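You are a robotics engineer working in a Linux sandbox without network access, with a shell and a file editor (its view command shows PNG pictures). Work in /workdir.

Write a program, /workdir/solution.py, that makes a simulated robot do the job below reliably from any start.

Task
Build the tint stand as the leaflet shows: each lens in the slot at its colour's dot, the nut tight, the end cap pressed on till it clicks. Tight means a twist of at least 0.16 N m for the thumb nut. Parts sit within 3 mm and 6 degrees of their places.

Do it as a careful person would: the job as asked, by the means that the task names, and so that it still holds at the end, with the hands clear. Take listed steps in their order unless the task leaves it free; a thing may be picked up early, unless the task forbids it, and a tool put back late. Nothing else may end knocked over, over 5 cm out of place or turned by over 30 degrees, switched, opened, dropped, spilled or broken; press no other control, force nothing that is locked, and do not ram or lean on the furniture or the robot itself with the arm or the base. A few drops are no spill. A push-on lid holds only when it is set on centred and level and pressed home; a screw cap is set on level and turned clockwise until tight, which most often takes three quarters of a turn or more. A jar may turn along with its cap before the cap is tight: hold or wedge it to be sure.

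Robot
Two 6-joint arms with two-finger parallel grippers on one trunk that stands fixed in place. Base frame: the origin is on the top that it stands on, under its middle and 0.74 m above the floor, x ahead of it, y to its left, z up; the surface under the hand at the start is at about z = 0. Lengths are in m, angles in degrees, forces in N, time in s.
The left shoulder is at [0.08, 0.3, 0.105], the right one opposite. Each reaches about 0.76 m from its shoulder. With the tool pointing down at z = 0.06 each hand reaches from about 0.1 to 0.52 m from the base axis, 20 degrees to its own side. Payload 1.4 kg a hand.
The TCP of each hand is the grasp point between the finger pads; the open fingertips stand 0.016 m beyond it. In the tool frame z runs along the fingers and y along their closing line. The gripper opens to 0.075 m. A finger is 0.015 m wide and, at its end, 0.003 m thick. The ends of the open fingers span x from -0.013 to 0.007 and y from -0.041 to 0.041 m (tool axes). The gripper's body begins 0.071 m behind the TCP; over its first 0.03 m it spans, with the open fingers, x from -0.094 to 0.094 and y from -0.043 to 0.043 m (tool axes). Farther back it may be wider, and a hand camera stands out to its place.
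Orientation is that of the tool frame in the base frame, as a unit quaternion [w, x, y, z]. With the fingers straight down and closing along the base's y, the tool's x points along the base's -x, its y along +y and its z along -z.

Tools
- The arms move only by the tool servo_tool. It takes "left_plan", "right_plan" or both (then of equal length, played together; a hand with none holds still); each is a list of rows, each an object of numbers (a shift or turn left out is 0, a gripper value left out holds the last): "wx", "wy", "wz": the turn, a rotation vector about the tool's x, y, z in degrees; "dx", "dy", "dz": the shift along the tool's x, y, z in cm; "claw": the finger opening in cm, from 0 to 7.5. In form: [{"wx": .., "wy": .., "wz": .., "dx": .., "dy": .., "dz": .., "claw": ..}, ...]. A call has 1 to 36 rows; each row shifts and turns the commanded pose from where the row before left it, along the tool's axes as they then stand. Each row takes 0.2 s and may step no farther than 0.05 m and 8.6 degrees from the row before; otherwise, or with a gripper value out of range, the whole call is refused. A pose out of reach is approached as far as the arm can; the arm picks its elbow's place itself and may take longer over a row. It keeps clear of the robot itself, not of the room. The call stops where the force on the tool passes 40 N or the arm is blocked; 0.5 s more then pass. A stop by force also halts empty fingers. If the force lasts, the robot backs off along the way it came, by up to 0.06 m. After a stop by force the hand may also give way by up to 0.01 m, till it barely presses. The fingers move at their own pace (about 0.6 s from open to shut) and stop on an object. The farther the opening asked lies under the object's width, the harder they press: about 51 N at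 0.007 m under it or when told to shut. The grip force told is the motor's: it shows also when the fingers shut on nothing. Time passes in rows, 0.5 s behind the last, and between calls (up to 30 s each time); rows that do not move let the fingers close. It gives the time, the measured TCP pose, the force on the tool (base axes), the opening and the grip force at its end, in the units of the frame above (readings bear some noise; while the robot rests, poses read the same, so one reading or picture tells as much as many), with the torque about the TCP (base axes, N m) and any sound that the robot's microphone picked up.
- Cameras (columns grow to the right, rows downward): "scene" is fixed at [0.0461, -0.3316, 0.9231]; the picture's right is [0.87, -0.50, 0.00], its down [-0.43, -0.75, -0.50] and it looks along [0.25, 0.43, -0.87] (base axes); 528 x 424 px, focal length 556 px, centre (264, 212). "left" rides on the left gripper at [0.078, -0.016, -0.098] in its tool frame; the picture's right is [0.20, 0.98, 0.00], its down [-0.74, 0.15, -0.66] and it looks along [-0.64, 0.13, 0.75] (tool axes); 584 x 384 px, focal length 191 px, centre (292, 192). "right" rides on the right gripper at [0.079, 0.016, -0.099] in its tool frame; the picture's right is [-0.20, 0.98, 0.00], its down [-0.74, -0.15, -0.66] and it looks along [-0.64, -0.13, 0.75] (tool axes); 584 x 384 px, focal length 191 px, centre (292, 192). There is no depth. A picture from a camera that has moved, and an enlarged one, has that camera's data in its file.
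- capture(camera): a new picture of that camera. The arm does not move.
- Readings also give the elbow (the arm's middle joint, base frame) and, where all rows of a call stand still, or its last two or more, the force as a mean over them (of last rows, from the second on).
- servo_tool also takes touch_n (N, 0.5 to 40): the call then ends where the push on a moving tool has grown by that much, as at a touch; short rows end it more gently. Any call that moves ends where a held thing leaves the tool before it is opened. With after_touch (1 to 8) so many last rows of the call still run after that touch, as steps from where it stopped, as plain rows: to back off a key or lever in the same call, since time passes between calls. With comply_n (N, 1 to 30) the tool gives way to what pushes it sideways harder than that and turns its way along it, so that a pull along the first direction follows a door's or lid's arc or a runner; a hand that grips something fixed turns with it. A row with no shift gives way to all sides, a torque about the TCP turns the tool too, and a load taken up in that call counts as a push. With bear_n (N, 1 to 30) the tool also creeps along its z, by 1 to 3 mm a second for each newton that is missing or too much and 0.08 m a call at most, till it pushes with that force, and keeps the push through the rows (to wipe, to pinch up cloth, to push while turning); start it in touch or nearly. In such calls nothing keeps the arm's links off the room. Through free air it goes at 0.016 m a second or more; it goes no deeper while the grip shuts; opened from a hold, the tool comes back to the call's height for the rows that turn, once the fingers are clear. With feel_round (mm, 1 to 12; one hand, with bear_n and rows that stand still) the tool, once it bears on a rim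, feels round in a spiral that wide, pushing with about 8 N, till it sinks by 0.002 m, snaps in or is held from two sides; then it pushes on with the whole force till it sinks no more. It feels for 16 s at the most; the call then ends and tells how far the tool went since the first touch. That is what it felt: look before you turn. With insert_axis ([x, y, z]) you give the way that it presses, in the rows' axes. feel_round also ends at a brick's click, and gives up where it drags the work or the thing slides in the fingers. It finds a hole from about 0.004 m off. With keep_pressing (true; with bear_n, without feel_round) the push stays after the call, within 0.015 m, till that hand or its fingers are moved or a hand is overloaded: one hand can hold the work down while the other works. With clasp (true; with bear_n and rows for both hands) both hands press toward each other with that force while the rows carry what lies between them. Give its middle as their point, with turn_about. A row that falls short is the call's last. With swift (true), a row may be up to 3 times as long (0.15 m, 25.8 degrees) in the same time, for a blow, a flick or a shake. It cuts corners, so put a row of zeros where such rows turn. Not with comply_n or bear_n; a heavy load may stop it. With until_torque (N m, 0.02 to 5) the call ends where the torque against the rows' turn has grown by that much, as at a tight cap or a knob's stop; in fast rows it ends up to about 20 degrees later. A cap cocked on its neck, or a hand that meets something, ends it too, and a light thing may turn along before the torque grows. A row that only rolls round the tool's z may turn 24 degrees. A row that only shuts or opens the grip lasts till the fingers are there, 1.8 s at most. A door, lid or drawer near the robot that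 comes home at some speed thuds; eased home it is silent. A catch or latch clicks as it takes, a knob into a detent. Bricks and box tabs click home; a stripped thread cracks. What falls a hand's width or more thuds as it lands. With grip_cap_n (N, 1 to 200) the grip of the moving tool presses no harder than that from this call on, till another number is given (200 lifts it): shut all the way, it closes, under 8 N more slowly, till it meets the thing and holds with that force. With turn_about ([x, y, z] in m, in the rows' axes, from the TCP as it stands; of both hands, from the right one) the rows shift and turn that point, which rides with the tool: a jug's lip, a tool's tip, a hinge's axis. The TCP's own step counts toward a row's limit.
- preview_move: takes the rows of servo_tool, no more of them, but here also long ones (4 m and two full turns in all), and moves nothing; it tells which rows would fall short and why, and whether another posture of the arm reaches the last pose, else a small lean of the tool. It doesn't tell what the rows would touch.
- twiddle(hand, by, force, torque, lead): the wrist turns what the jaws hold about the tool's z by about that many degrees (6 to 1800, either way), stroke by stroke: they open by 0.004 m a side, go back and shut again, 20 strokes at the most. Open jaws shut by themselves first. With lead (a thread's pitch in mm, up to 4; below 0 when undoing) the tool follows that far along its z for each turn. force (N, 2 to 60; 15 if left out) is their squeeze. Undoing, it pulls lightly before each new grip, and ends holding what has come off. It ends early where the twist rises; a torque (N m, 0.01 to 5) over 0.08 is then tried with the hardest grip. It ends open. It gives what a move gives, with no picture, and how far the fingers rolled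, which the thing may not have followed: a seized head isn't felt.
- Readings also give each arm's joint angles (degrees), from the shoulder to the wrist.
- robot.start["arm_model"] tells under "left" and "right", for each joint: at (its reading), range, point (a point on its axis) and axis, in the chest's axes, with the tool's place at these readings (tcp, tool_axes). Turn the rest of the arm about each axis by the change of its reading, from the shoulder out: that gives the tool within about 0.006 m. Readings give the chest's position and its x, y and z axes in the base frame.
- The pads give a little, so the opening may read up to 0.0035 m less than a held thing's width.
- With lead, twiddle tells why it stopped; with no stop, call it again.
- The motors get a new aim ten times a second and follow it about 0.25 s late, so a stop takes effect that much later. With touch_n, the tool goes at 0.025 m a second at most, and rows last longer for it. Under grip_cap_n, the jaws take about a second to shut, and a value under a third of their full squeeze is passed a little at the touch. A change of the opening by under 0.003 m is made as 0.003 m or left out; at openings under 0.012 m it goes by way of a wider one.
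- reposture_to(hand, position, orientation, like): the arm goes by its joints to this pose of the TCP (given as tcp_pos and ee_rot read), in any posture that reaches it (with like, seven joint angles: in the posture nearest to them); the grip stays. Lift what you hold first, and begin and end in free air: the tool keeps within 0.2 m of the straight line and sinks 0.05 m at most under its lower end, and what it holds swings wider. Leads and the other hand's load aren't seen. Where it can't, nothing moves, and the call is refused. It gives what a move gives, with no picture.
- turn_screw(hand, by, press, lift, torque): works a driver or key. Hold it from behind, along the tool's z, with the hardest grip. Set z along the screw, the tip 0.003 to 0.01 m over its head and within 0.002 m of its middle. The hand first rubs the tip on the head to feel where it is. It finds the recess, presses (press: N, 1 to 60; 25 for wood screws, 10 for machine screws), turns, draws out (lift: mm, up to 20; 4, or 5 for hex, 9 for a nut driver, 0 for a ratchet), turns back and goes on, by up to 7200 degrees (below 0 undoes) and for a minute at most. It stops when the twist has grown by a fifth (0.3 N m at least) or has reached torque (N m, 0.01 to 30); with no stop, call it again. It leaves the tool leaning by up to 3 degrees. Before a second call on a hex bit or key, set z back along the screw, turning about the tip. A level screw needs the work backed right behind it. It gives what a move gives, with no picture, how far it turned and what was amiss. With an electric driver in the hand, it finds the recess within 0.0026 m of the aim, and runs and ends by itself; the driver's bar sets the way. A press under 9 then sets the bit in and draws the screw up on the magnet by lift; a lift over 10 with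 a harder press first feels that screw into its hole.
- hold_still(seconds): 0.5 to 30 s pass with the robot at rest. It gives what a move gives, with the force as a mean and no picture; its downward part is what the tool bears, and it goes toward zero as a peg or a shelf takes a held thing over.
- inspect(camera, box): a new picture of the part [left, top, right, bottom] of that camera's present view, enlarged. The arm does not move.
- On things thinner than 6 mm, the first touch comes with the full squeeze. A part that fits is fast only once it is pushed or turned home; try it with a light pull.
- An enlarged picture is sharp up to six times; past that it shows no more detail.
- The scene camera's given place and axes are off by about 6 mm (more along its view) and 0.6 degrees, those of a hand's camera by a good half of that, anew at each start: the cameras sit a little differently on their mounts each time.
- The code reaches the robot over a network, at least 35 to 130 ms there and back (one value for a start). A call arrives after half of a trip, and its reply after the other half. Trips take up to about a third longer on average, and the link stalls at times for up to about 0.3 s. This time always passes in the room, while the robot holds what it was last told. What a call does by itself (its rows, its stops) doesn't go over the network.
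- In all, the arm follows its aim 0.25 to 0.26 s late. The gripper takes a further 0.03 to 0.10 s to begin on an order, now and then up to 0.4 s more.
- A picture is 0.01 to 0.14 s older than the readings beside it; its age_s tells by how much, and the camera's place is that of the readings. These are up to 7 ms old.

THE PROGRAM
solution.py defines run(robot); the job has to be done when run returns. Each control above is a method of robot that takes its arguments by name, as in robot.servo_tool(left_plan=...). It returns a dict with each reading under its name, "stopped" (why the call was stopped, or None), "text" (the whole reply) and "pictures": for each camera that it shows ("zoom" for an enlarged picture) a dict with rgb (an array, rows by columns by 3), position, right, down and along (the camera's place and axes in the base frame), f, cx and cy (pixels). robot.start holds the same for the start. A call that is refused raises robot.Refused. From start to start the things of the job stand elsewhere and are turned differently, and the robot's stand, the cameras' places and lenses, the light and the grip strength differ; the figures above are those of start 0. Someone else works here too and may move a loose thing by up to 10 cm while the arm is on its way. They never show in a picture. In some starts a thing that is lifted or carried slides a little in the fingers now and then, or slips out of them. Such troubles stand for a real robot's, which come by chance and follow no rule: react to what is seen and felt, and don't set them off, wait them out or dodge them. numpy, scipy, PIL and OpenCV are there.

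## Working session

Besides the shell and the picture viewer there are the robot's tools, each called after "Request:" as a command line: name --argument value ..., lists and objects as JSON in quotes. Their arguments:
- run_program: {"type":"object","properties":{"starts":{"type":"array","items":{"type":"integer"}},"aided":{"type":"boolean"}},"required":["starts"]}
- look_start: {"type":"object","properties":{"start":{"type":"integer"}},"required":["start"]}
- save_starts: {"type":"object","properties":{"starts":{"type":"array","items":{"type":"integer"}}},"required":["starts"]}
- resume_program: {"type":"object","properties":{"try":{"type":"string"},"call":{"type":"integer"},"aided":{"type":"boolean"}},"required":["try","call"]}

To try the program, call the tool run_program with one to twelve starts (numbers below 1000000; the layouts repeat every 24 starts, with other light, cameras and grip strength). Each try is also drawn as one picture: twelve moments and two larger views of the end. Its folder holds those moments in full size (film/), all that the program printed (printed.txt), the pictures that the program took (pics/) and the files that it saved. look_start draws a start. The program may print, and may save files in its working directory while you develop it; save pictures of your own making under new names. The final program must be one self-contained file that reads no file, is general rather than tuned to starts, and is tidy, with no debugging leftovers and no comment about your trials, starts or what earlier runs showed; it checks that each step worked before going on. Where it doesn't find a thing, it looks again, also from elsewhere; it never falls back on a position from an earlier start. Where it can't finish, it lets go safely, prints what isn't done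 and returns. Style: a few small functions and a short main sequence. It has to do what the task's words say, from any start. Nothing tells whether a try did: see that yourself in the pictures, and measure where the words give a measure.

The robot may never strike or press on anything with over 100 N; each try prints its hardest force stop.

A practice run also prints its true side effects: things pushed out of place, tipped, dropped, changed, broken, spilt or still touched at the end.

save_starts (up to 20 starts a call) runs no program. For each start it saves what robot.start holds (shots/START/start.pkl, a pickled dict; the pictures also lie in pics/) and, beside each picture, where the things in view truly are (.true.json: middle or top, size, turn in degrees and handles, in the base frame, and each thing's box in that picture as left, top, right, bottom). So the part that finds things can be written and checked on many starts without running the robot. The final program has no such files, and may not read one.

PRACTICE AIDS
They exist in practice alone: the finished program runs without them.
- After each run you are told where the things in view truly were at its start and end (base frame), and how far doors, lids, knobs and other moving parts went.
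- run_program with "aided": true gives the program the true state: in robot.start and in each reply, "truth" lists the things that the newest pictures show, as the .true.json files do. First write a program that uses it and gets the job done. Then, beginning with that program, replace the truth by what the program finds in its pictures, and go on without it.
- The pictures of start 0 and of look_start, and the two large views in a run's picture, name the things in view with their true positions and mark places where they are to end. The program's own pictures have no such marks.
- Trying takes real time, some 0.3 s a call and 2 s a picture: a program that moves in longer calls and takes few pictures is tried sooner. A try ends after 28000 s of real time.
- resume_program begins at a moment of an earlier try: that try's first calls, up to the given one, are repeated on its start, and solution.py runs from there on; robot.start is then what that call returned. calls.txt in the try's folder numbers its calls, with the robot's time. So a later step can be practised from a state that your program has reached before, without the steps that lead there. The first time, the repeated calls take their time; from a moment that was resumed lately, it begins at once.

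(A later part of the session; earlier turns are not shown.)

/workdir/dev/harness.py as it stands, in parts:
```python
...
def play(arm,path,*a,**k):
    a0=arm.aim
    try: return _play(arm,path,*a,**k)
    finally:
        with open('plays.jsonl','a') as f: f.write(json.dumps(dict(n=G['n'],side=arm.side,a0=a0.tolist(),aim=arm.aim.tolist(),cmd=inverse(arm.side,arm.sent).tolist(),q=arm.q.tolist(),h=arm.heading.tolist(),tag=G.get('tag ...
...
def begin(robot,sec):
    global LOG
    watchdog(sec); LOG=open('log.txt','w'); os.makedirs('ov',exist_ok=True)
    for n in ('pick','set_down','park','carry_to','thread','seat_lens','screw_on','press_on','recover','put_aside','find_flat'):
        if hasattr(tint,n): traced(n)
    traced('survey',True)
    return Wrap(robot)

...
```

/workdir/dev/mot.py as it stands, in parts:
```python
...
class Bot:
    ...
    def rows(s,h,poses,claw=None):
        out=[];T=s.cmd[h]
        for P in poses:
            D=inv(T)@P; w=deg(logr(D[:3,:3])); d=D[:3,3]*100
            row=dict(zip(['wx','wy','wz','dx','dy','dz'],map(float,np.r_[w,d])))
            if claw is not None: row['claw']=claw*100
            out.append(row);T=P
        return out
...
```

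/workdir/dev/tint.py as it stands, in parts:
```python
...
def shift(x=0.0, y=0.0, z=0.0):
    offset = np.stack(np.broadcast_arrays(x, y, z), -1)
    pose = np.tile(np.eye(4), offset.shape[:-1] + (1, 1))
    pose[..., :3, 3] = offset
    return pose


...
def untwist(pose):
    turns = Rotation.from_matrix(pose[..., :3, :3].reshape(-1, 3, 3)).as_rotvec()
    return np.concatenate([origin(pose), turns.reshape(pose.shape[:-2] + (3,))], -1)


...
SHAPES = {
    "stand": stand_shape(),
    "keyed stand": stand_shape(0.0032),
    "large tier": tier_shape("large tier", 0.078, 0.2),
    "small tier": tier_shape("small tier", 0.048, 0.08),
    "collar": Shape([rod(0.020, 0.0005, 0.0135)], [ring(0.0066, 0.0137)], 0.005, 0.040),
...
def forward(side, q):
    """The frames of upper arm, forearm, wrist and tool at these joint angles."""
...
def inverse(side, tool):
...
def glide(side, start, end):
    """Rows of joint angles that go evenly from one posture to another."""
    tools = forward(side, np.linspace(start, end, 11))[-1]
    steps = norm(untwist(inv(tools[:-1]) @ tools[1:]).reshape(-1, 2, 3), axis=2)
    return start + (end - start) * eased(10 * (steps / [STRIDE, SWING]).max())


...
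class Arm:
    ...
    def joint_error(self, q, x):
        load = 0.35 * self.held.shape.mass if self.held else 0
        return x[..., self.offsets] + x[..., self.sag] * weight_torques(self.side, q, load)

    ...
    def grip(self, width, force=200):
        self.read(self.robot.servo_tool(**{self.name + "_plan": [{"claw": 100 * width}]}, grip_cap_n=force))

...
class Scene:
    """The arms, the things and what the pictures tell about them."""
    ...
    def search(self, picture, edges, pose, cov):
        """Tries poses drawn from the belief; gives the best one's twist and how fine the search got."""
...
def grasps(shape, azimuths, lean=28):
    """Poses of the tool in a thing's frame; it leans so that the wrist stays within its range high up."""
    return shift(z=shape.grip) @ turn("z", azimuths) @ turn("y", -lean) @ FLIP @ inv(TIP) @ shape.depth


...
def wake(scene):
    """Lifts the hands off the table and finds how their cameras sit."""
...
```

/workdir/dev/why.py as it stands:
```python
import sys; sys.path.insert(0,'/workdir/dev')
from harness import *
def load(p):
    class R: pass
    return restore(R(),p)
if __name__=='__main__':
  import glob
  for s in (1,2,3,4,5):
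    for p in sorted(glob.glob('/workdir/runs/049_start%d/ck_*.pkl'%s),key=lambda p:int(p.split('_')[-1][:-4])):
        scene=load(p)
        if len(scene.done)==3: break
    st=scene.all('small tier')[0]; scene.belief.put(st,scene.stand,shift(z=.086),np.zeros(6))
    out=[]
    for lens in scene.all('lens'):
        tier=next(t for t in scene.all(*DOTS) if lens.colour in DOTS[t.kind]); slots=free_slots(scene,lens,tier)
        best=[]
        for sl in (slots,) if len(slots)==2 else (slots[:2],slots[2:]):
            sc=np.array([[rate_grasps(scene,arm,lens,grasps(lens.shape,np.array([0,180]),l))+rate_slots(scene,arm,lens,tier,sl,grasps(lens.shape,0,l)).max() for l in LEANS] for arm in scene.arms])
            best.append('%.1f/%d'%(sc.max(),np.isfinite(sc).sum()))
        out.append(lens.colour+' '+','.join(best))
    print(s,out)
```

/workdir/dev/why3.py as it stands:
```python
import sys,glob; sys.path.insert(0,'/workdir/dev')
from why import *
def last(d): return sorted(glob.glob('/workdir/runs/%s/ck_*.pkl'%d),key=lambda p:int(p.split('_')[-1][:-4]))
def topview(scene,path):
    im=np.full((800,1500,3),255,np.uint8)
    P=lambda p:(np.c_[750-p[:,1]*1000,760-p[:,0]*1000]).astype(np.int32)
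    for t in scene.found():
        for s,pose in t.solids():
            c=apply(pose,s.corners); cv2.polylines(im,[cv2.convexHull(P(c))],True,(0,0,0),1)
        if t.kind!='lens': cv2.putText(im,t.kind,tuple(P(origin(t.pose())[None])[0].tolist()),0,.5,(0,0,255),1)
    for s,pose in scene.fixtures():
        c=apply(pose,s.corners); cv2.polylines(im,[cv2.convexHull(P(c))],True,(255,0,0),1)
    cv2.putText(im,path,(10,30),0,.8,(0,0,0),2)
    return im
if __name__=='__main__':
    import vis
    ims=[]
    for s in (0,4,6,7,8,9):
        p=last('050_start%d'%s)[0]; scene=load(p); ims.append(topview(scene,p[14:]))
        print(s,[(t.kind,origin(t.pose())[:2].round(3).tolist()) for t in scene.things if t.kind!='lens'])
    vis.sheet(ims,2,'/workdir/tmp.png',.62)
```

View /workdir/runs/050_start3/film/06_806s.png

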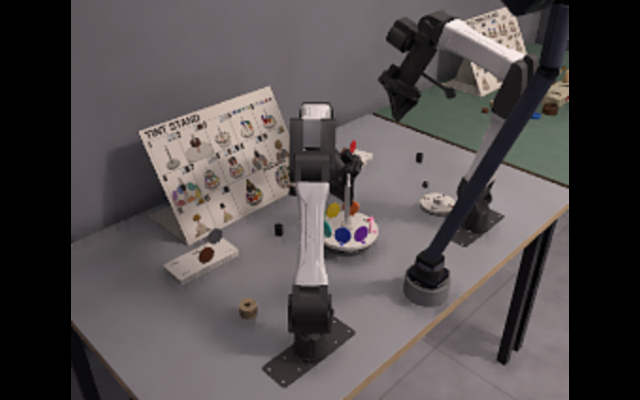

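```bash
cd /workdir && cat > tmp.py <<'EOF'
import sys; sys.path.insert(0,'/workdir/dev')
from why3 import *
for d in ['049_start%d'%s for s in (1,2,3,4,5)]+['050_start%d'%s for s in (0,2,3,4,6,7,8,9)]:
    scene=load(last(d)[-1]); print(d,[arm.joint_error(np.array([-50,38,59,82,-37,-94.]),scene.belief.mean).round(1) for arm in scene.arms])
EOF
python3 tmp.py; ls runs/050_start3/pics | sed -n 560,575p
```

```text
049_start1 [array([-0.3,  0.1,  0.1,  0.9,  0.5,  1.5]), array([-0.4,  0.3,  0.3,  1.4, -0. , -2.3])]
049_start2 [array([-0.4, -0.1,  0.4,  0.5,  1.8,  0.5]), array([-0.3,  0.4,  0.1,  2. , -0.8, -1.4])]
049_start3 [array([ 0.8,  0.2,  0.8,  4.1,  1.9, -0.9]), array([ 1.2,  0.4, -0.4,  0.8, -0.2, -1.4])]
049_start4 [array([ 1.7,  0.1,  0.5,  2.8, -0.2,  0.3]), array([ 1.6,  0.5, -0.4, -4. , -0.6,  1.5])]
049_start5 [array([-1.3,  0.5, -0.3, -1.8,  0.6,  1.4]), array([-0.8,  0. ,  0.5,  1.1, -1.1,  2.4])]
050_start0 [array([-0.6, -0. ,  0.5,  1.9, -0.7,  1.3]), array([-1.1,  0.3,  0.9,  4.1, -0.8, -2.1])]
050_start2 [array([-0.2, -0.1,  0.3,  0.5,  1.8,  0.5]), array([-0.1,  0.3,  0.1,  2.1, -0.8, -1.5])]
050_start3 [array([ 1.2,  0.2,  0.8,  4.3,  1.6, -0.8]), array([ 1.4,  0.3, -0.3,  0.9, -0.3, -1.7])]
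050_start4 [array([ 1.6,  0.2,  0.4,  2.9, -0.2,  0.4]), array([ 1.6,  0.4, -0.4, -4.1, -0.6,  1.4])]
050_start6 [array([-1.5,  0.7, -0.9, -2.2,  3.2, -5.9]), array([-1. ,  0.5,  0.2,  1.4,  0.2,  0.4])]
050_start7 [array([ 0.3,  0.2,  0.4,  2.6, -0.7, -1.3]), array([ 0.5,  0.8,  0.3,  4.3, -2.5,  1.3])]
050_start8 [array([-1.6,  0.1, -0.3, -0.4,  1.5,  0.5]), array([-1.2,  0.5,  0.2,  2.3, -0.1, -0.5])]
050_start9 [array([-0. ,  0.5, -0.5, -1. ,  0.3,  0.8]), array([-1. , -0.1,  0.5, -1.5,  1.7, -0.8])]
364_zoom.png
365_zoom.json
365_zoom.png
372_zoom.json
372_zoom.png
373_zoom.json
373_zoom.png
376_zoom.json
376_zoom.png
377_zoom.json
377_zoom.png
382_zoom.json
382_zoom.png
383_zoom.json
383_zoom.png
385_zoom.json
```

```bash
cd /workdir && cat > solution.py <<'EOF'
import sys; sys.path.insert(0,'/workdir/dev')
from harness import *
def run(robot):
    r=begin(robot,900); scene=Scene(r); wake(scene); arm=scene.arms[0]
    arm.grip(0.0)
    def go(q,tell=False):
        q=np.array(q,float); path=glide(1,arm.aim,q)
        try: arm.play(path)
        except Trouble as e: print('T',e)
        print(q,(arm.q-q).round(1),arm.reply['left_wrist_force'],[l for l in arm.reply['text'].split('\n') if not l.startswith(('left','right','time','chest'))][:3] if tell or abs(arm.q-q).max()>2 else '')
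    for j5,j6 in [(-25,-95),(-37,-95),(-45,-100),(-60,-95),(-45,-45),(-45,0),(-45,95),(45,95),(45,0),(45,-95)]:
        go([0,0,75,87,j5,j6])
    go([0,0,75,80,-37,-95]); go([-51,10,59,80,-37,-95]); go([-51,10,59,87,-37,-95],True); go([-51,22,59,87,-37,-95],True)
    go([0,0,75,80,0,0])
    # previews near the base
    for name,x,y,lean,az in [('a',.153,.299,0,0),('b',.153,.299,0,90),('c',.153,.299,-20,0),('d',.13,.40,0,57),('e',.13,.40,-20,57),('f',.62,.4,45,10),('g',.62,.4,28,10)]:
        tool=shift(x,y,0)@grasps(SHAPES['nut'],az,lean); q=inverse(1,tool); last=arm.sent; rows=[]
        for qq in np.linspace(arm.aim,q,6)[1:]:
            c=forward(1,qq)[-1]; rows.append(dict(zip(tint.ROW_KEYS,(untwist(inv(last)@c)*tint.ROW_UNITS).tolist()))); last=c
        try: print(name,q.round(0),robot.preview_move(left_plan=rows)['text'][:400])
        except robot.Refused as e: print(name,'refused',e)
EOF
```

```text
(no output)
```

Request:
run_program --starts '[3]'

```text
start 3: the program ran to its end; ended at 81 s after 36 calls; force stops 0; side effects: none; picture: runs/051_start3/film.png
truly, at the start (base frame, m): spindle base middle [0.295, -0.071, 0.1], turned -3.0 degrees; foot collar middle [0.319, -0.29, 0.007], turned -61.0 degrees; sample lens middle [0.548, -0.361, 0.031], turned -77.0 degrees; sample lens middle [0.413, 0.236, 0.031], turned -91.0 degrees; sample lens middle [0.488, -0.316, 0.031], turned -77.0 degrees; sample lens middle [0.463, 0.293, 0.031], turned -91.0 degrees; sample lens middle [0.521, -0.248, 0.031], turned -77.0 degrees; sample lens middle [0.416, 0.352, 0.031], turned -91.0 degrees; sample lens middle [0.501, -0.372, 0.031], turned -77.0 degrees; sample lens middle [0.464, 0.351, 0.031], turned -91.0 degrees;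 large tier middle [0.259, 0.164, 0.015], turned -15.0 degrees; sample lens middle [0.474, -0.259, 0.031], turned -77.0 degrees; sample lens middle [0.415, 0.294, 0.031], turned -91.0 degrees; sample lens middle [0.461, 0.235, 0.031], turned -91.0 degrees; sample lens middle [0.534, -0.304, 0.031], turned -77.0 degrees; small tier middle [0.184, -0.31, 0.015], turned 13.0 degrees
truly, at the end (base frame, m): spindle base middle [0.295, -0.071, 0.1], turned -3.0 degrees; foot collar middle [0.319, -0.29, 0.007], turned -61.0 degrees; sample lens middle [0.548, -0.361, 0.031], turned -77.0 degrees; sample lens middle [0.413, 0.236, 0.031], turned -91.0 degrees; sample lens middle [0.488, -0.316, 0.031], turned -77.0 degrees; sample lens middle [0.463, 0.293, 0.031], turned -91.0 degrees; sample lens middle [0.521, -0.248, 0.031], turned -77.0 degrees; sample lens middle [0.416, 0.352, 0.031], turned -91.0 degrees; sample lens middle [0.501, -0.372, 0.031], turned -77.0 degrees; sample lens middle [0.464, 0.351, 0.031], turned -91.0 degrees; large tier middle [0.259, 0.164, 0.015], turned -15.0 degrees; sample lens middle [0.474, -0.259, 0.031], turned -77.0 degrees; sample lens middle [0.415, 0.294, 0.031], turned -91.0 degrees; sample lens middle [0.461, 0.235, 0.031], turned -91.0 degrees; sample lens middle [0.534, -0.304, 0.031], turned -77.0 degrees; small tier middle [0.184, -0.31, 0.015], turned 13.0 degrees
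[  0.   0.  75.  87. -25. -95.] [-0.2  0.2 -0.2 -0.8  0.2  0.4] [-3.2, -1.3, -4.2] 
[  0.   0.  75.  87. -37. -95.] [-0.   0.4 -0.5 -0.5  0.2 -0.2] [-1.9, -1.5, -4.2] 
[   0.    0.   75.   87.  -45. -100.] [ 0.   0.4 -0.8 -0.4  0.4 -0.2] [-3.8, -2.5, -4.9] 
[  0.   0.  75.  87. -60. -95.] [-0.   0.3 -0.3 -0.2  0.2 -0.4] [-2.6, -0.8, -2.9] 
[  0.   0.  75.  87. -45. -45.] [ 0.   0.2 -0.3 -0.5  0.  -0.2] [2.7, 0.0, 1.3] 
[  0.   0.  75.  87. -45.   0.] [ 0.   0.2 -0.4 -0.5 -0.  -0. ] [-2.3, 0.2, -3.3] 
[  0.   0.  75.  87. -45.  95.] [ 0.1  0.2 -0.5 -0.6  0.1 -0.1] [-3.0, -1.4, -4.1] 
[ 0.  0. 75. 87. 45. 95.] [ 0.4 -0.1  0.1 -1.7 -0.5 -0. ] [-2.2, 0.4, -3.9] 
[ 0.  0. 75. 87. 45.  0.] [ 0.1  0.4 -0.6 -1.5  0.   0.1] [-2.3, 1.4, -3.6] 
[  0.   0.  75.  87.  45. -95.] [ 0.1  0.  -0.2 -1.3 -0.1 -0.1] [-1.3, 1.6, -3.3] 
[  0.   0.  75.  80. -37. -95.] [ 0.2  0.1 -0.2  0.2  0.1 -0.3] [0.9, 0.0, 0.9] 
[-51.  10.  59.  80. -37. -95.] [-0.3 -0.5  0.5 -0.8  0.1  0.2] [-1.6, 1.4, -3.5] 
[-51.  10.  59.  87. -37. -95.] [-0.1 -0.3  0.4 -3.6 -0.1 -0.1] [2.6, -4.7, 2.6] []
[-51.  22.  59.  87. -37. -95.] [-0.  -0.1  0.1 -3.8 -0.6 -0.7] [-5.8, 3.5, -6.7] []
[ 0.  0. 75. 80.  0.  0.] [ 0.1  0.3 -0.4  0.4 -0.3 -0. ] [4.4, -0.6, 3.7] 
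a [ -0. -27. 149.  59.  -0.   0.] left hand would fall short: row 5 (row 5: the arm would meet the robot's body; short by 0.074 m and 6.0 degrees; no clear posture reaches the last pose from here; it does with the tool turned by [21.0, 21.0, 0.0] degrees about the base axes)
b [ 26. -38. 153.  65.  -0.  64.] left hand would fall short: row 5 (row 5: the arm would meet the robot's body; short by 0.03 m and 8.0 degrees; no clear posture reaches the last pose from here; it does with the tool turned by [0.0, 15.0, 0.0] degrees about the base axes)
c [ -0.  -2. 139.  63.  -0.   0.] left hand would fall short: row 5 (row 5: the arm would meet the robot's body; short by 0.029 m and 4.0 degrees; no clear posture reaches the last pose from here; it does with the tool turned by [0.0, 15.0, 0.0] degrees about the base axes)
d [ 56. -19. 144.  55.  -0.   1.] left hand would fall short: row 5 (row 5: the arm would meet the robot's body; short by 0.046 m and 8.0 degrees; no clear posture reaches the last pose from here; it does with the tool turned by [-3.0, 15.0, 0.0] degrees about the base axes)
e [ 56.   4. 132.  63.  -0.   1.] every row is in reach
f [10. 39. 86. 10. -0. -0.] every row is in reach
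g [10. 56. 48. 48. -0. -0.] every row is in reach
```

```bash
cd /workdir && cat > solution.py <<'EOF'
import sys; sys.path.insert(0,'/workdir/dev')
from harness import *
def run(robot):
    r=begin(robot,900); scene=Scene(r); wake(scene); arm=scene.arms[0]
    arm.grip(0.0)
    def go(q,tell=False):
        q=np.array(q,float); path=glide(1,arm.aim,q)
        try: arm.play(path)
        except Trouble as e: print('T',e)
        print(q,(arm.q-q).round(1),arm.reply['left_wrist_force'],arm.reply['left_ft_torque'])
        if tell:
            print([l for l in arm.reply['text'].split('\n') if not l.startswith(('right_','left_','time','chest'))]); print(robot.preview_move(left_plan=[{'dz':0.01}])['text'][:300])
    for q in ([0,10,59,80,-37,-95],[0,10,59,87,-37,-95],[-25,10,59,87,-37,-95],[-51,10,59,87,-37,-95],[-51,10,59,80,-37,-95]): go(q)
    go([-51,10,59,87,-37,-95],True)
    for q in ([-51,10,59,87,-25,-95],[-51,10,59,87,0,0],[-51,0,75,87,0,0],[-51,0,75,87,-37,-95],[-51,0,75,80,-37,-95],[-51,0,75,87,-37,-95],[0,0,75,87,-37,-95],[0,0,75,80,-37,-95],[0,0,75,87,-37,-95]): go(q)
EOF
```

```text
(no output)
```

Request:
run_program --starts '[3]'

```text
start 3: the program ran to its end; ended at 61 s after 29 calls; force stops 0; side effects: none; picture: runs/052_start3/film.png
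truly, at the start (base frame, m): spindle base middle [0.295, -0.071, 0.1], turned -3.0 degrees; foot collar middle [0.319, -0.29, 0.007], turned -61.0 degrees; sample lens middle [0.548, -0.361, 0.031], turned -77.0 degrees; sample lens middle [0.413, 0.236, 0.031], turned -91.0 degrees; sample lens middle [0.488, -0.316, 0.031], turned -77.0 degrees; sample lens middle [0.463, 0.293, 0.031], turned -91.0 degrees; sample lens middle [0.521, -0.248, 0.031], turned -77.0 degrees; sample lens middle [0.416, 0.352, 0.031], turned -91.0 degrees; sample lens middle [0.501, -0.372, 0.031], turned -77.0 degrees; sample lens middle [0.464, 0.351, 0.031], turned -91.0 degrees; large tier middle [0.259, 0.164, 0.015], turned -15.0 degrees; sample lens middle [0.474, -0.259, 0.031], turned -77.0 degrees; sample lens middle [0.415, 0.294, 0.031], turned -91.0 degrees; sample lens middle [0.461, 0.235, 0.031], turned -91.0 degrees; sample lens middle [0.534, -0.304, 0.031], turned -77.0 degrees; small tier middle [0.184, -0.31, 0.015], turned 13.0 degrees
truly, at the end (base frame, m): spindle base middle [0.295, -0.071, 0.1], turned -3.0 degrees; foot collar middle [0.319, -0.29, 0.007], turned -61.0 degrees; sample lens middle [0.548, -0.361, 0.031], turned -77.0 degrees; sample lens middle [0.413, 0.236, 0.031], turned -91.0 degrees; sample lens middle [0.488, -0.316, 0.031], turned -77.0 degrees; sample lens middle [0.463, 0.293, 0.031], turned -91.0 degrees; sample lens middle [0.521, -0.248, 0.031], turned -77.0 degrees; sample lens middle [0.416, 0.352, 0.031], turned -91.0 degrees; sample lens middle [0.501, -0.372, 0.031], turned -77.0 degrees; sample lens middle [0.464, 0.351, 0.031], turned -91.0 degrees; large tier middle [0.259, 0.164, 0.015], turned -15.0 degrees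; sample lens middle [0.474, -0.259, 0.031], turned -77.0 degrees; sample lens middle [0.415, 0.294, 0.031], turned -91.0 degrees; sample lens middle [0.461, 0.235, 0.031], turned -91.0 degrees; sample lens middle [0.534, -0.304, 0.031], turned -77.0 degrees; small tier middle [0.184, -0.31, 0.015], turned 13.0 degrees
[  0.  10.  59.  80. -37. -95.] [-0.2 -0.4  0.3 -0.2  0.2  0.3] [-3.9, -1.6, -3.0] [0.05, 0.11, 0.06]
[  0.  10.  59.  87. -37. -95.] [-0.2 -0.  -0.4 -1.6  0.2  0.1] [0.3, -1.1, 0.6] [0.02, -0.26, 0.05]
[-25.  10.  59.  87. -37. -95.] [-0.3  0.1 -0.5 -2.5  0.2  0.2] [0.5, -0.6, -2.7] [-0.11, -0.3, 0.01]
[-51.  10.  59.  87. -37. -95.] [-0.2  0.  -0.2 -3.1  0.2  0.1] [2.7, -3.2, 1.4] [-0.28, -0.28, 0.04]
[-51.  10.  59.  80. -37. -95.] [ 0.  -0.1 -0.1  0.   0.2  0.1] [3.6, -2.5, 4.4] [0.08, 0.06, 0.04]
[-51.  10.  59.  87. -37. -95.] [-0.3 -0.2  0.  -3.3 -0.1  0. ] [0.8, -2.6, 1.5] [-0.32, -0.25, 0.02]
["left joints allow a turn about the tool's z of: [20.0, -10.0]"]
every row is in reach
[-51.  10.  59.  87. -25. -95.] [-0.1  0.3 -0.8 -2.5 -0.  -0.4] [-3.9, 2.4, -8.5] [-0.34, -0.26, 0.01]
[-51.  10.  59.  87.   0.   0.] [-0.3 -0.1 -0.2 -1.5  0.3  0.2] [0.2, -0.4, 1.2] [-0.24, -0.12, -0.04]
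[-51.   0.  75.  87.   0.   0.] [-0.2 -0.5  0.5 -1.   0.3  0.5] [0.6, -4.0, 2.6] [-0.12, -0.08, -0.02]
[-51.   0.  75.  87. -37. -95.] [-0.2 -0.7  0.4 -2.6  0.3  0. ] [0.2, -1.9, 0.8] [-0.17, -0.25, 0.06]
[-51.   0.  75.  80. -37. -95.] [-0.2 -0.6  0.4  0.1  0.3 -0.2] [-1.1, 0.5, -2.3] [0.11, 0.0, 0.05]
[-51.   0.  75.  87. -37. -95.] [-0.3 -0.4  0.2 -2.5  0.  -0.1] [1.4, -1.6, 1.6] [-0.24, -0.19, 0.0]
[  0.   0.  75.  87. -37. -95.] [-0.2 -0.7  0.7 -0.6 -0.  -0.4] [-1.6, -0.9, -3.2] [0.04, -0.12, 0.0]
[  0.   0.  75.  80. -37. -95.] [-0.3 -0.7  0.7 -0.3  0.1 -0.2] [-1.4, -0.2, -1.5] [0.01, 0.07, 0.01]
[  0.   0.  75.  87. -37. -95.] [ 0.1 -0.8  0.5 -0.8 -0.  -0.2] [-0.2, -1.4, -1.5] [0.01, -0.17, 0.02]
```

```bash
cd /workdir && awk -F'[][ ]' '$2>=1054 && $2<=1100' runs/050_start2/log.txt | cut -c1-250 | head -70; grep -h 'heard' runs/050_start*/log.txt runs/049_start*/log.txt | sed 's/.*heard/heard/' | sort | uniq -c; grep -n -i -E 'moved|left the tool|not where|sit right' runs/049_start*/log.txt runs/050_start*/log.txt | grep '!!' | cut -c1-200
```

```text
[1054 1796s]   fit right drum 0.96 moved [ 0.   0.  -0.   0.   0.1 -0.1] 
[1054 1796s] CHECKPOINT 1054 DONE drum real 1756 cpu 124
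[1054 1796s]    stack [('spindle base', [0.245, -0.004, 0.1], 2.0, 0), ('large tier', [0.245, -0.004, 0.043], 3.0, 0), ('small tier', [0.245, -0.004, 0.101], 0.0, 0)]
[1054 1796s] pick left nut
[1057 1802s]   fit left nut 0.98 moved [ 0.3  0.   0.   0.   0.  -0.4] 
[1059 1804s]   fit left nut 0.97 moved [-0.1  0.1 -0.   0.   0.  -0.1] 
[1062 1810s] stop time: 1810.0
[1062 1810s] !! Trouble in pick the left arm was stopped: stopped in row 7 (left hand): the held thing left the tool; the commanded pose is now the measured one
[1062 1810s] !! trouble the left arm was stopped: stopped in row 7 (left hand): the held thing left the tool; the commanded pose is now the measured one
[1062 1810s] recover
[1064 1814s] park left
[1065 1818s] park right
[1067 1820s]   fit left stand 0.84 moved [-0.2 -0.8 -0.  -0.  -0.   0.1] err [-6.5  0.7 -0.3] dyaw -1 tilt 0 z [0.0, 0.199]
[1067 1820s]   fit left large tier 0.91 moved [-1.1 -0.3 -0.1  0.1 -0.1  0.7] err [-6.6  0.8 -0.5] dyaw -0 tilt 0 z [0.028, 0.058]
[1067 1820s]   fit left small tier 0.98 moved [ 0.1 -1.  -0.1  0.   0.  -0.2] err [-5.7  1.3  0.3] dyaw 0 tilt 0 z [0.086, 0.116]
[1068 1820s]   fit right stand 0.66 moved [-0.8 -0.1  0.  -0.  -0.  -0. ] err [-7.2  2.1 -0.3] dyaw -0 tilt 0 z [0.0, 0.199]
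[1068 1820s]   fit right stand 0.82 moved [ 0.3  0.1  0.  -0.   0.  -0. ] err [-7.   1.  -0.3] dyaw -0 tilt 0 z [0.0, 0.199]
[1068 1820s]   fit right large tier 0.92 moved [-0.5  0.5  0.3  0.  -0.   0.2] err [-6.   1.  -0.1] dyaw 0 tilt 0 z [0.028, 0.058]
[1068 1820s]   fit right small tier 0.96 moved [ 0.1 -0.3 -0.2 -0.  -0.  -0.2] err [-5.5  1.1  0.1] dyaw 0 tilt 0 z [0.086, 0.116]
[1068 1820s] survey
[1073 1833s]   fit left rack 0.89 moved [ 0.  -0.2 -0.   0.  -0.  -0. ] 
[1074 1833s]   fit left collar 0.46 moved [ 5.3  2.8  0.   0.  -0.   0. ] err [158.  281.4 -14.1] dyaw 119 tilt 0 z [0.014, 0.028]
[1074 1833s]   fit left spacer 0.47 moved [-1.   4.3 -0.  -0.  -0.   0. ] err [ 150.4  286.1 -116.1] dyaw 32 tilt 0 z [0.116, 0.144]
[1074 1833s]   fit left drum 0.43 moved [-1.5 -0.2 -0.  -0.   0.   0. ] 
[1074 1833s]   fit left nut 0.99 moved [-0.6  0.5 -0.   0.   0.   0. ] 
[1074 1833s] small [0.397 0.277 0.   ] {'nut': 0.94}
[1074 1833s]   fit left nut 0.99 moved [-0.6  0.5 -0.   0.   0.   0. ] 
[1074 1833s] park left
[1076 1845s] park right
[1077 1847s] park left
[1078 1849s] park right
[1079 1850s] park left
[1080 1852s] park right
[1081 1853s] pick left nut
[1084 1858s]   fit left nut 0.97 moved [-0.   0.2 -0.   0.   0.  -0. ] 
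[1086 1860s]   fit left nut 0.89 moved [ 0.  -0.2 -0.   0.   0.   0. ] 
[1090 1866s]   fit left nut 0.97 moved [ 0.3 -0.1  0.5 -0.1  0.3  0.1] 
[1092 1871s]   fit left stand 0.89 moved [ 0.2 -0.2  0.  -0.  -0.  -0. ] err [-6.9  1.1 -0.3] dyaw -0 tilt 0 z [0.0, 0.199]
[1092 1871s]   fit left nut 0.93 moved [ 0.   0.  -0.   0.2 -0.   0.1] 
[1093 1871s]   fit right stand 0.42 moved [ 0.1  0.  -0.  -0.  -0.   0. ] err [-6.9  1.  -0.3] dyaw -0 tilt 0 z [0.0, 0.199]
[1093 1871s]   fit right stand 0.81 moved [ 0.4  0.8  0.  -0.   0.   0. ] err [-6.1  0.7 -0.3] dyaw -0 tilt 0 z [0.0, 0.199]
[1093 1871s]   fit right nut 0.78 moved [ 0.2 -0.  -0.1  0.   0.1  0. ] 
[1093 1871s] line up [-2.1 -0.5  6.7  0.5  0.3  0.2]
[1096 1876s]   fit left stand 0.87 moved [-0.7  0.7 -0.   0.  -0.   0. ] err [-5.6  1.3 -0.3] dyaw -0 tilt 0 z [0.0, 0.199]
[1096 1876s]   fit left nut 0.9 moved [-0.  -0.  -0.  -0.1  0.   0.1] 
[1097 1876s]   fit right stand 0.91 moved [ 0.1  0.   0.  -0.   0.   0. ] err [-5.6  1.2 -0.3] dyaw -0 tilt 0 z [0.0, 0.199]
[1097 1876s]   fit right nut 0.8 moved [-0.2 -0.   0.   0.1 -0.1  0.1] 
[1097 1876s] line up [-0.6 -0.9  0.2 -0.  -0.   0.2]
      3 heard: snap
     11 heard: thud
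runs/049_start2/log.txt:94:[129 241s] !! Trouble in pick the stand does not sit right in the hand
runs/049_start2/log.txt:95:[129 241s] !! Trouble in carry_to the stand does not sit right in the hand
runs/049_start2/log.txt:96:[129 241s] !! trouble the stand does not sit right in the hand
runs/050_start2/log.txt:1017:[1062 1810s] !! Trouble in pick the left arm was stopped: stopped in row 7 (left hand): the held thing left the tool; the commanded pose is now the measured one
runs/050_start2/log.txt:1018:[1062 1810s] !! trouble the left arm was stopped: stopped in row 7 (left hand): the held thing left the tool; the commanded pose is now the measured one
```

```bash
cd /workdir && cat > tmp.py <<'EOF'
import re,glob,numpy as np
# large corrections of held things or of things on the table
for f in sorted(glob.glob('/workdir/runs/049_start*/log.txt')+glob.glob('/workdir/runs/050_start*/log.txt')):
    for l in open(f):
        m=re.search(r'\[(\d+) .*fit (\w+) (.*?) ([\d.]+) moved \[(.*?)\]',l)
        if m and int(m[1])>70 and float(m[4])>.6:
            v=np.array(m[5].split(),float)
            if np.linalg.norm(v[:3])>3.5 or abs(v[3:5]).max()>4: print(f[14:24],l[:170].strip())
EOF
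python3 tmp.py | awk '{k=$1" "$2} k!=last{print} {last=k}' | head -70
```

```text
049_start1 [83 122s]   fit left nut 0.65 moved [-3.9 -3.8  0.  -0.  -0.   0. ]
049_start1 [112 177s]   fit right stand 0.76 moved [ 4.7  1.4  1.9  0.4 -1.5  0.5] err [-4.6 -2.   1.4] dyaw 60 tilt 2 z [0.023, 0.226]
049_start1 [162 258s]   fit left stand 0.89 moved [ 2.4  3.4  0.  -0.  -0.   1.2] err [-1.1  0.5 -0.5] dyaw 2 tilt 0 z [0.0, 0.199]
049_start1 [305 484s]   fit left teal lens 0.71 moved [-0.   0.6 -1.4  4.3  0.4  0.7] err [-3.1 -0.2  1.3] dyaw -90 tilt 0 z [0.031, 0.081]
049_start1 [540 851s]   fit right spacer 0.88 moved [-0.4  3.2  2.  -0.5 -0.3  0.1] err [-2.7 -0.6  0.1] dyaw 12 tilt 2 z [0.215, 0.244]
049_start1 [576 917s]   fit right small tier 0.87 moved [-8.9 -2.6  0.1  0.1  0.1  0.2] err [-10.1  -2.8   0.1] dyaw -0 tilt 0 z [0.0, 0.03]
049_start1 [692 1106s]   fit right grey lens 0.73 moved [-0.4 -0.1 -0.2 -4.3 -0.3 -0.8] err [-3.6  1.2 -0. ] dyaw 89 tilt 1 z [0.099, 0.15]
049_start2 [161 309s]   fit right stand 0.71 moved [ 0.9  5.   1.4  0.7 -0.1  0.1] err [-4.5  1.7  2.7] dyaw -8 tilt 1 z [0.018, 0.22]
049_start2 [604 1054s]   fit right rack 0.72 moved [ 3.7 -0.3 -0.  -0.  -0.   0.4]
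049_start2 [799 1384s]   fit left brown lens 0.93 moved [-0.1  0.1  0.2 -5.2 -0.2 -0.4] err [-5.3  1.2 -0.1] dyaw -90 tilt 5 z [0.09, 0.141]
049_start3 [105 168s]   fit left stand 0.91 moved [ 2.3 -3.7  2.1 -1.3 -0.9  0.4] err [-10.6   7.2   1. ] dyaw 93 tilt 0 z [0.021, 0.221]
049_start3 [149 239s]   fit left stand 0.72 moved [-5.2  1.5 -0.  -0.  -0.  -0.7] err [-7.6 10.6 -0.5] dyaw 1 tilt 0 z [0.0, 0.199]
049_start3 [247 406s]   fit left stand 0.77 moved [-5.1  0.5  0.  -0.   0.   3. ] err [-10.4  11.   -0.3] dyaw 6 tilt 0 z [0.0, 0.199]
049_start4 [119 189s]   fit right stand 0.92 moved [ 1.6  4.5 -0.  -0.   0.   0.4] err [ 4.8  1.8 -0.5] dyaw 3 tilt 0 z [0.0, 0.199]
049_start4 [154 250s]   fit left stand 0.75 moved [-4.2  1.2 -0.  -0.  -0.   4.3] err [ 6.   6.9 -0.5] dyaw 7 tilt 0 z [0.0, 0.199]
049_start4 [179 291s]   fit left large tier 0.95 moved [  1.2   1.4 -12.4  -0.5  -0.6   1.9] err [-4.   3.3  0.7] dyaw 1 tilt 1 z [0.011, 0.046]
049_start5 [156 251s]   fit left stand 0.89 moved [-0.2  4.5 -0.  -0.1 -0.   1. ] err [ 4.8 -5.7 -0.5] dyaw 3 tilt 0 z [0.0, 0.199]
049_start5 [232 371s]   fit left stand 0.65 moved [-9.   0.9 -0.  -0.  -0.  -4.1] err [ 4.1  4.2 -0.5] dyaw -4 tilt 0 z [0.0, 0.199]
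049_start5 [238 378s]   fit left stand 0.7 moved [-3.5  0.3 -0.  -0.  -0.   2.6] err [ 3.6 -1.4 -0.5] dyaw 3 tilt 0 z [0.0, 0.199]
049_start5 [498 817s]   fit left purple lens 0.62 moved [-8.2 -0.6  8.4  6.2 -4.5 -8.9] err [  4.3 -12.4  11.6] dyaw 80 tilt 8 z [0.045, 0.1]
049_start5 [1000 1791s]   fit left nut 0.79 moved [-2.1 -2.9 -0.  -0.3  0.  -2. ]
049_start5 [1034 1852s]   fit left stand 0.66 moved [-4.1 -1.9 -0.   0.   0.  -3. ] err [2.9 0.5 0. ] dyaw -5 tilt 0 z [0.0, 0.199]
050_start0 [119 201s]   fit left stand 0.62 moved [-1.2  3.3 -0.  -0.   0.  -0.5] err [-11.7  -0.8  -0.5] dyaw -61 tilt 0 z [0.0, 0.199]
050_start0 [239 389s]   fit right stand 0.75 moved [-4.7  0.4 -0.   0.  -0.  -0. ] err [-12.7  -8.8  -0.5] dyaw -1 tilt 0 z [0.0, 0.199]
050_start0 [516 848s]   fit left stand 0.69 moved [ 6.2 -1.5  0.   0.  -0.  -0.2] err [-13.3   1.3  -0.4] dyaw -1 tilt 0 z [0.0, 0.199]
050_start0 [713 1176s]   fit left stand 0.69 moved [ 5.9 -0.4  0.  -0.  -0.  -0.1] err [-14.8   1.8  -0.4] dyaw -2 tilt 0 z [0.0, 0.199]
050_start2 [140 260s]   fit left stand 0.86 moved [ 3.9 -1.2  1.  -0.4 -1.6  0.1] err [-6.2  2.6  0.4] dyaw 7 tilt 0 z [0.025, 0.225]
050_start2 [182 329s]   fit left stand 0.8 moved [ 3.4  0.6  0.8  0.1 -0.7  0.1] err [-3.7  3.4  1.2] dyaw -1 tilt 1 z [0.022, 0.223]
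050_start2 [889 1531s]   fit right brown lens 0.91 moved [ 0.  -0.5 -0.2 -6.2  0.   0.2] err [-7.2  1.5 -0.2] dyaw -90 tilt 6 z [0.006, 0.057]
050_start4 [116 175s]   fit right stand 0.92 moved [ 2.2  3.7 -0.  -0.1  0.  -1.7] err [ 4.6  2.7 -0.5] dyaw 2 tilt 0 z [0.0, 0.199]
050_start4 [200 333s]   fit left large tier 0.94 moved [-1.8 -0.  -6.2  0.   1.4  0.9] err [5.  3.7 1.5] dyaw 1 tilt 3 z [0.199, 0.236]
050_start4 [280 470s]   fit left teal lens 0.66 moved [ 0.4 -0.7  0.3  4.7 -0.6  1. ] err [ 1.7  1.8 -0.3] dyaw -88 tilt 2 z [0.04, 0.092]
050_start4 [288 484s]   fit left teal lens 0.69 moved [ 0.6 -0.7  0.2  4.3 -0.2  1.1] err [2.  2.2 0.5] dyaw -88 tilt 2 z [0.04, 0.092]
050_start4 [295 495s]   fit left teal lens 0.68 moved [-0.5 -0.8 -0.4  4.1  5.2  1.1] err [1.3 3.3 1.1] dyaw -87 tilt 1 z [0.032, 0.083]
050_start4 [769 1228s]   fit left stand 0.7 moved [-4.4  1.1  0.  -0.   0.   0. ] err [ 2.9  7.2 -0.2] dyaw 3 tilt 0 z [0.0, 0.199]
050_start6 [90 119s]   fit left large tier 0.96 moved [ 3.1  2.4 -0.  -0.   0.  -0.4] err [-0.5  2.2  0. ] dyaw -0 tilt 0 z [0.0, 0.03]
050_start6 [115 161s]   fit right stand 0.77 moved [ 2.6  4.7 -0.  -0.   0.1 -0.3] err [-0.8  1.2 -0.5] dyaw -178 tilt 0 z [0.0, 0.199]
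050_start6 [133 190s]   fit right stand 0.74 moved [ 3.3  2.3 -0.  -0.   0.  -0. ] err [ 5.9  3.6 -0.5] dyaw -178 tilt 0 z [0.0, 0.199]
050_start7 [133 200s]   fit left stand 0.88 moved [ 2.4  2.6  0.  -0.   0.  -0.2] err [-11.3  -0.3  -0.5] dyaw -5 tilt 0 z [0.0, 0.199]
050_start7 [243 369s]   fit right collar 0.97 moved [-3.6 -1.3 -0.1 -0.   0.   0.2] err [-17.   -3.2  -0.2] dyaw 56 tilt 0 z [0.0, 0.014]
050_start7 [820 1284s]   fit right spacer 0.93 moved [-3.7  3.4 -0.1 -0.   0.1 -0. ] err [-20.9  -4.6  -0.2] dyaw -86 tilt 0 z [0.0, 0.028]
050_start7 [829 1298s]   fit left stand 0.72 moved [-3.4  1.2  0.  -0.   0.   0. ] err [-12.8   3.1   0.1] dyaw 0 tilt 0 z [0.0, 0.199]
050_start8 [80 136s]   fit right small tier 0.95 moved [12.6 -1.8  0.  -0.   0.   2.2] err [-10.8  -5.8  -0. ] dyaw -2 tilt 0 z [0.0, 0.03]
050_start8 [132 221s]   fit left stand 0.81 moved [-3.1 -1.6  0.8 -0.4  0.7  0.6] err [-1.  -0.5  0.3] dyaw -6 tilt 1 z [0.024, 0.225]
050_start8 [554 929s]   fit left stand 0.68 moved [ 3.5 -0.3  0.   0.  -0.   0.1] err [-1.8  0.8 -0.3] dyaw -2 tilt 0 z [0.0, 0.199]
050_start9 [148 239s]   fit left stand 0.89 moved [-3.4  0.6  1.5  0.2  1.5 -0.1] err [6.1 1.7 0.1] dyaw -1 tilt 1 z [0.023, 0.224]
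050_start9 [157 256s]   fit left stand 0.84 moved [ 1.2 -3.6  0.   0.   0.   5.2] err [ 8.1  2.2 -0.5] dyaw 3 tilt 0 z [0.0, 0.199]
```

```bash
cd /workdir && cat dev/truth12.py | head -40; cat dev/ed.py; ls runs | tr '\n' ' '
```

```text
# x,y,yaw of stand, large tier, small tier; collar xy
TRUE={0:[(.302,.169,143),(.157,.471,115),(.119,.084,65),(.24,.038)],1:[(.35,-.125,56),(.249,.206,-17),(.18,-.348,78),(.366,.015)],
2:[(.177,.187,80),(.283,.43,94),(.43,.147,-129),(.232,.07)],3:[(.295,-.071,-3),(.259,.164,-15),(.184,-.31,13),(.319,-.29)],
4:[(.253,-.028,-26),(.234,.218,-138),(.198,-.206,-34),(.208,-.376)],5:[(.285,-.073,59),(.28,.214,-112),(.192,-.251,53),(.477,-.02)],
6:[(.203,-.056,-89),(.226,.14,67),(.179,-.222,14),(.129,-.403)],7:[(.217,-.013,15),(.264,.174,86),(.285,-.171,-102),(.438,-.128)],
8:[(.317,.211,-124),(.159,.534,165),(.255,-.008,79),(.444,.258)],9:[(.442,-.181,-167),(.252,.135,-68),(.163,-.091,-62),(.61,-.396)],
10:[(.313,.17,-77),(.142,.069,176),(.264,-.104,-137),(.319,.042)],11:[(.198,-.064,13),(.216,.155,-27),(.23,-.33,-124),(.562,-.278)]}
def sub(p,a,b,n=1):
    p=p if p.startswith('/') else '/workdir/'+p
    s=open(p).read(); assert a in s,(p,a); open(p,'w').write(s.replace(a,b) if n==0 else s.replace(a,b,n))
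def between(p,a,b,new):
    p='/workdir/'+p; s=open(p).read(); i=s.index(a); j=s.index(b,i) if b else len(s); open(p,'w').write(s[:i]+new+s[j:])
A,B,C,D,E,F,G,H,I,J=['src/'+n+'.py' for n in 'a_base b_arm c_move d_see e_find f_plan g_handle h_build i_lens j_main'.split()]
002_start1 003_start1 004_start0 005_start0 006_start9 007_start11 008_start11 009_start11 010_start11 011_start0 011_start2 011_start8 011_start9 012_start11 013_start1 014_start11 015_start11 016_start11 017_start11 018_start11 019_start11 020_start11 021_start11 022_start11 023_start11 024_start11 024_start3 025_start11 025_start3 026_start11 027_start11 028_start11 029_start11 030_start11 031_start0 031_start1 031_start10 031_start11 031_start2 031_start3 031_start4 031_start5 031_start6 031_start7 031_start8 031_start9 032_start10 032_start11 032_start9 033_start11 034_start11 035_start11 036_start11 037_start0 037_start8 037_start9 038_start8 038_start9 039_start9 040_start11 041_start11 042_start11 043_start11 044_start11 045_start11 046_start11 047_start11 048_start11 049_start0 049_start1 049_start2 049_start3 049_start4 049_start5 050_start0 050_start2 050_start3 050_start4 050_start6 050_start7 050_start8 050_start9 051_start3 052_start3 
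```

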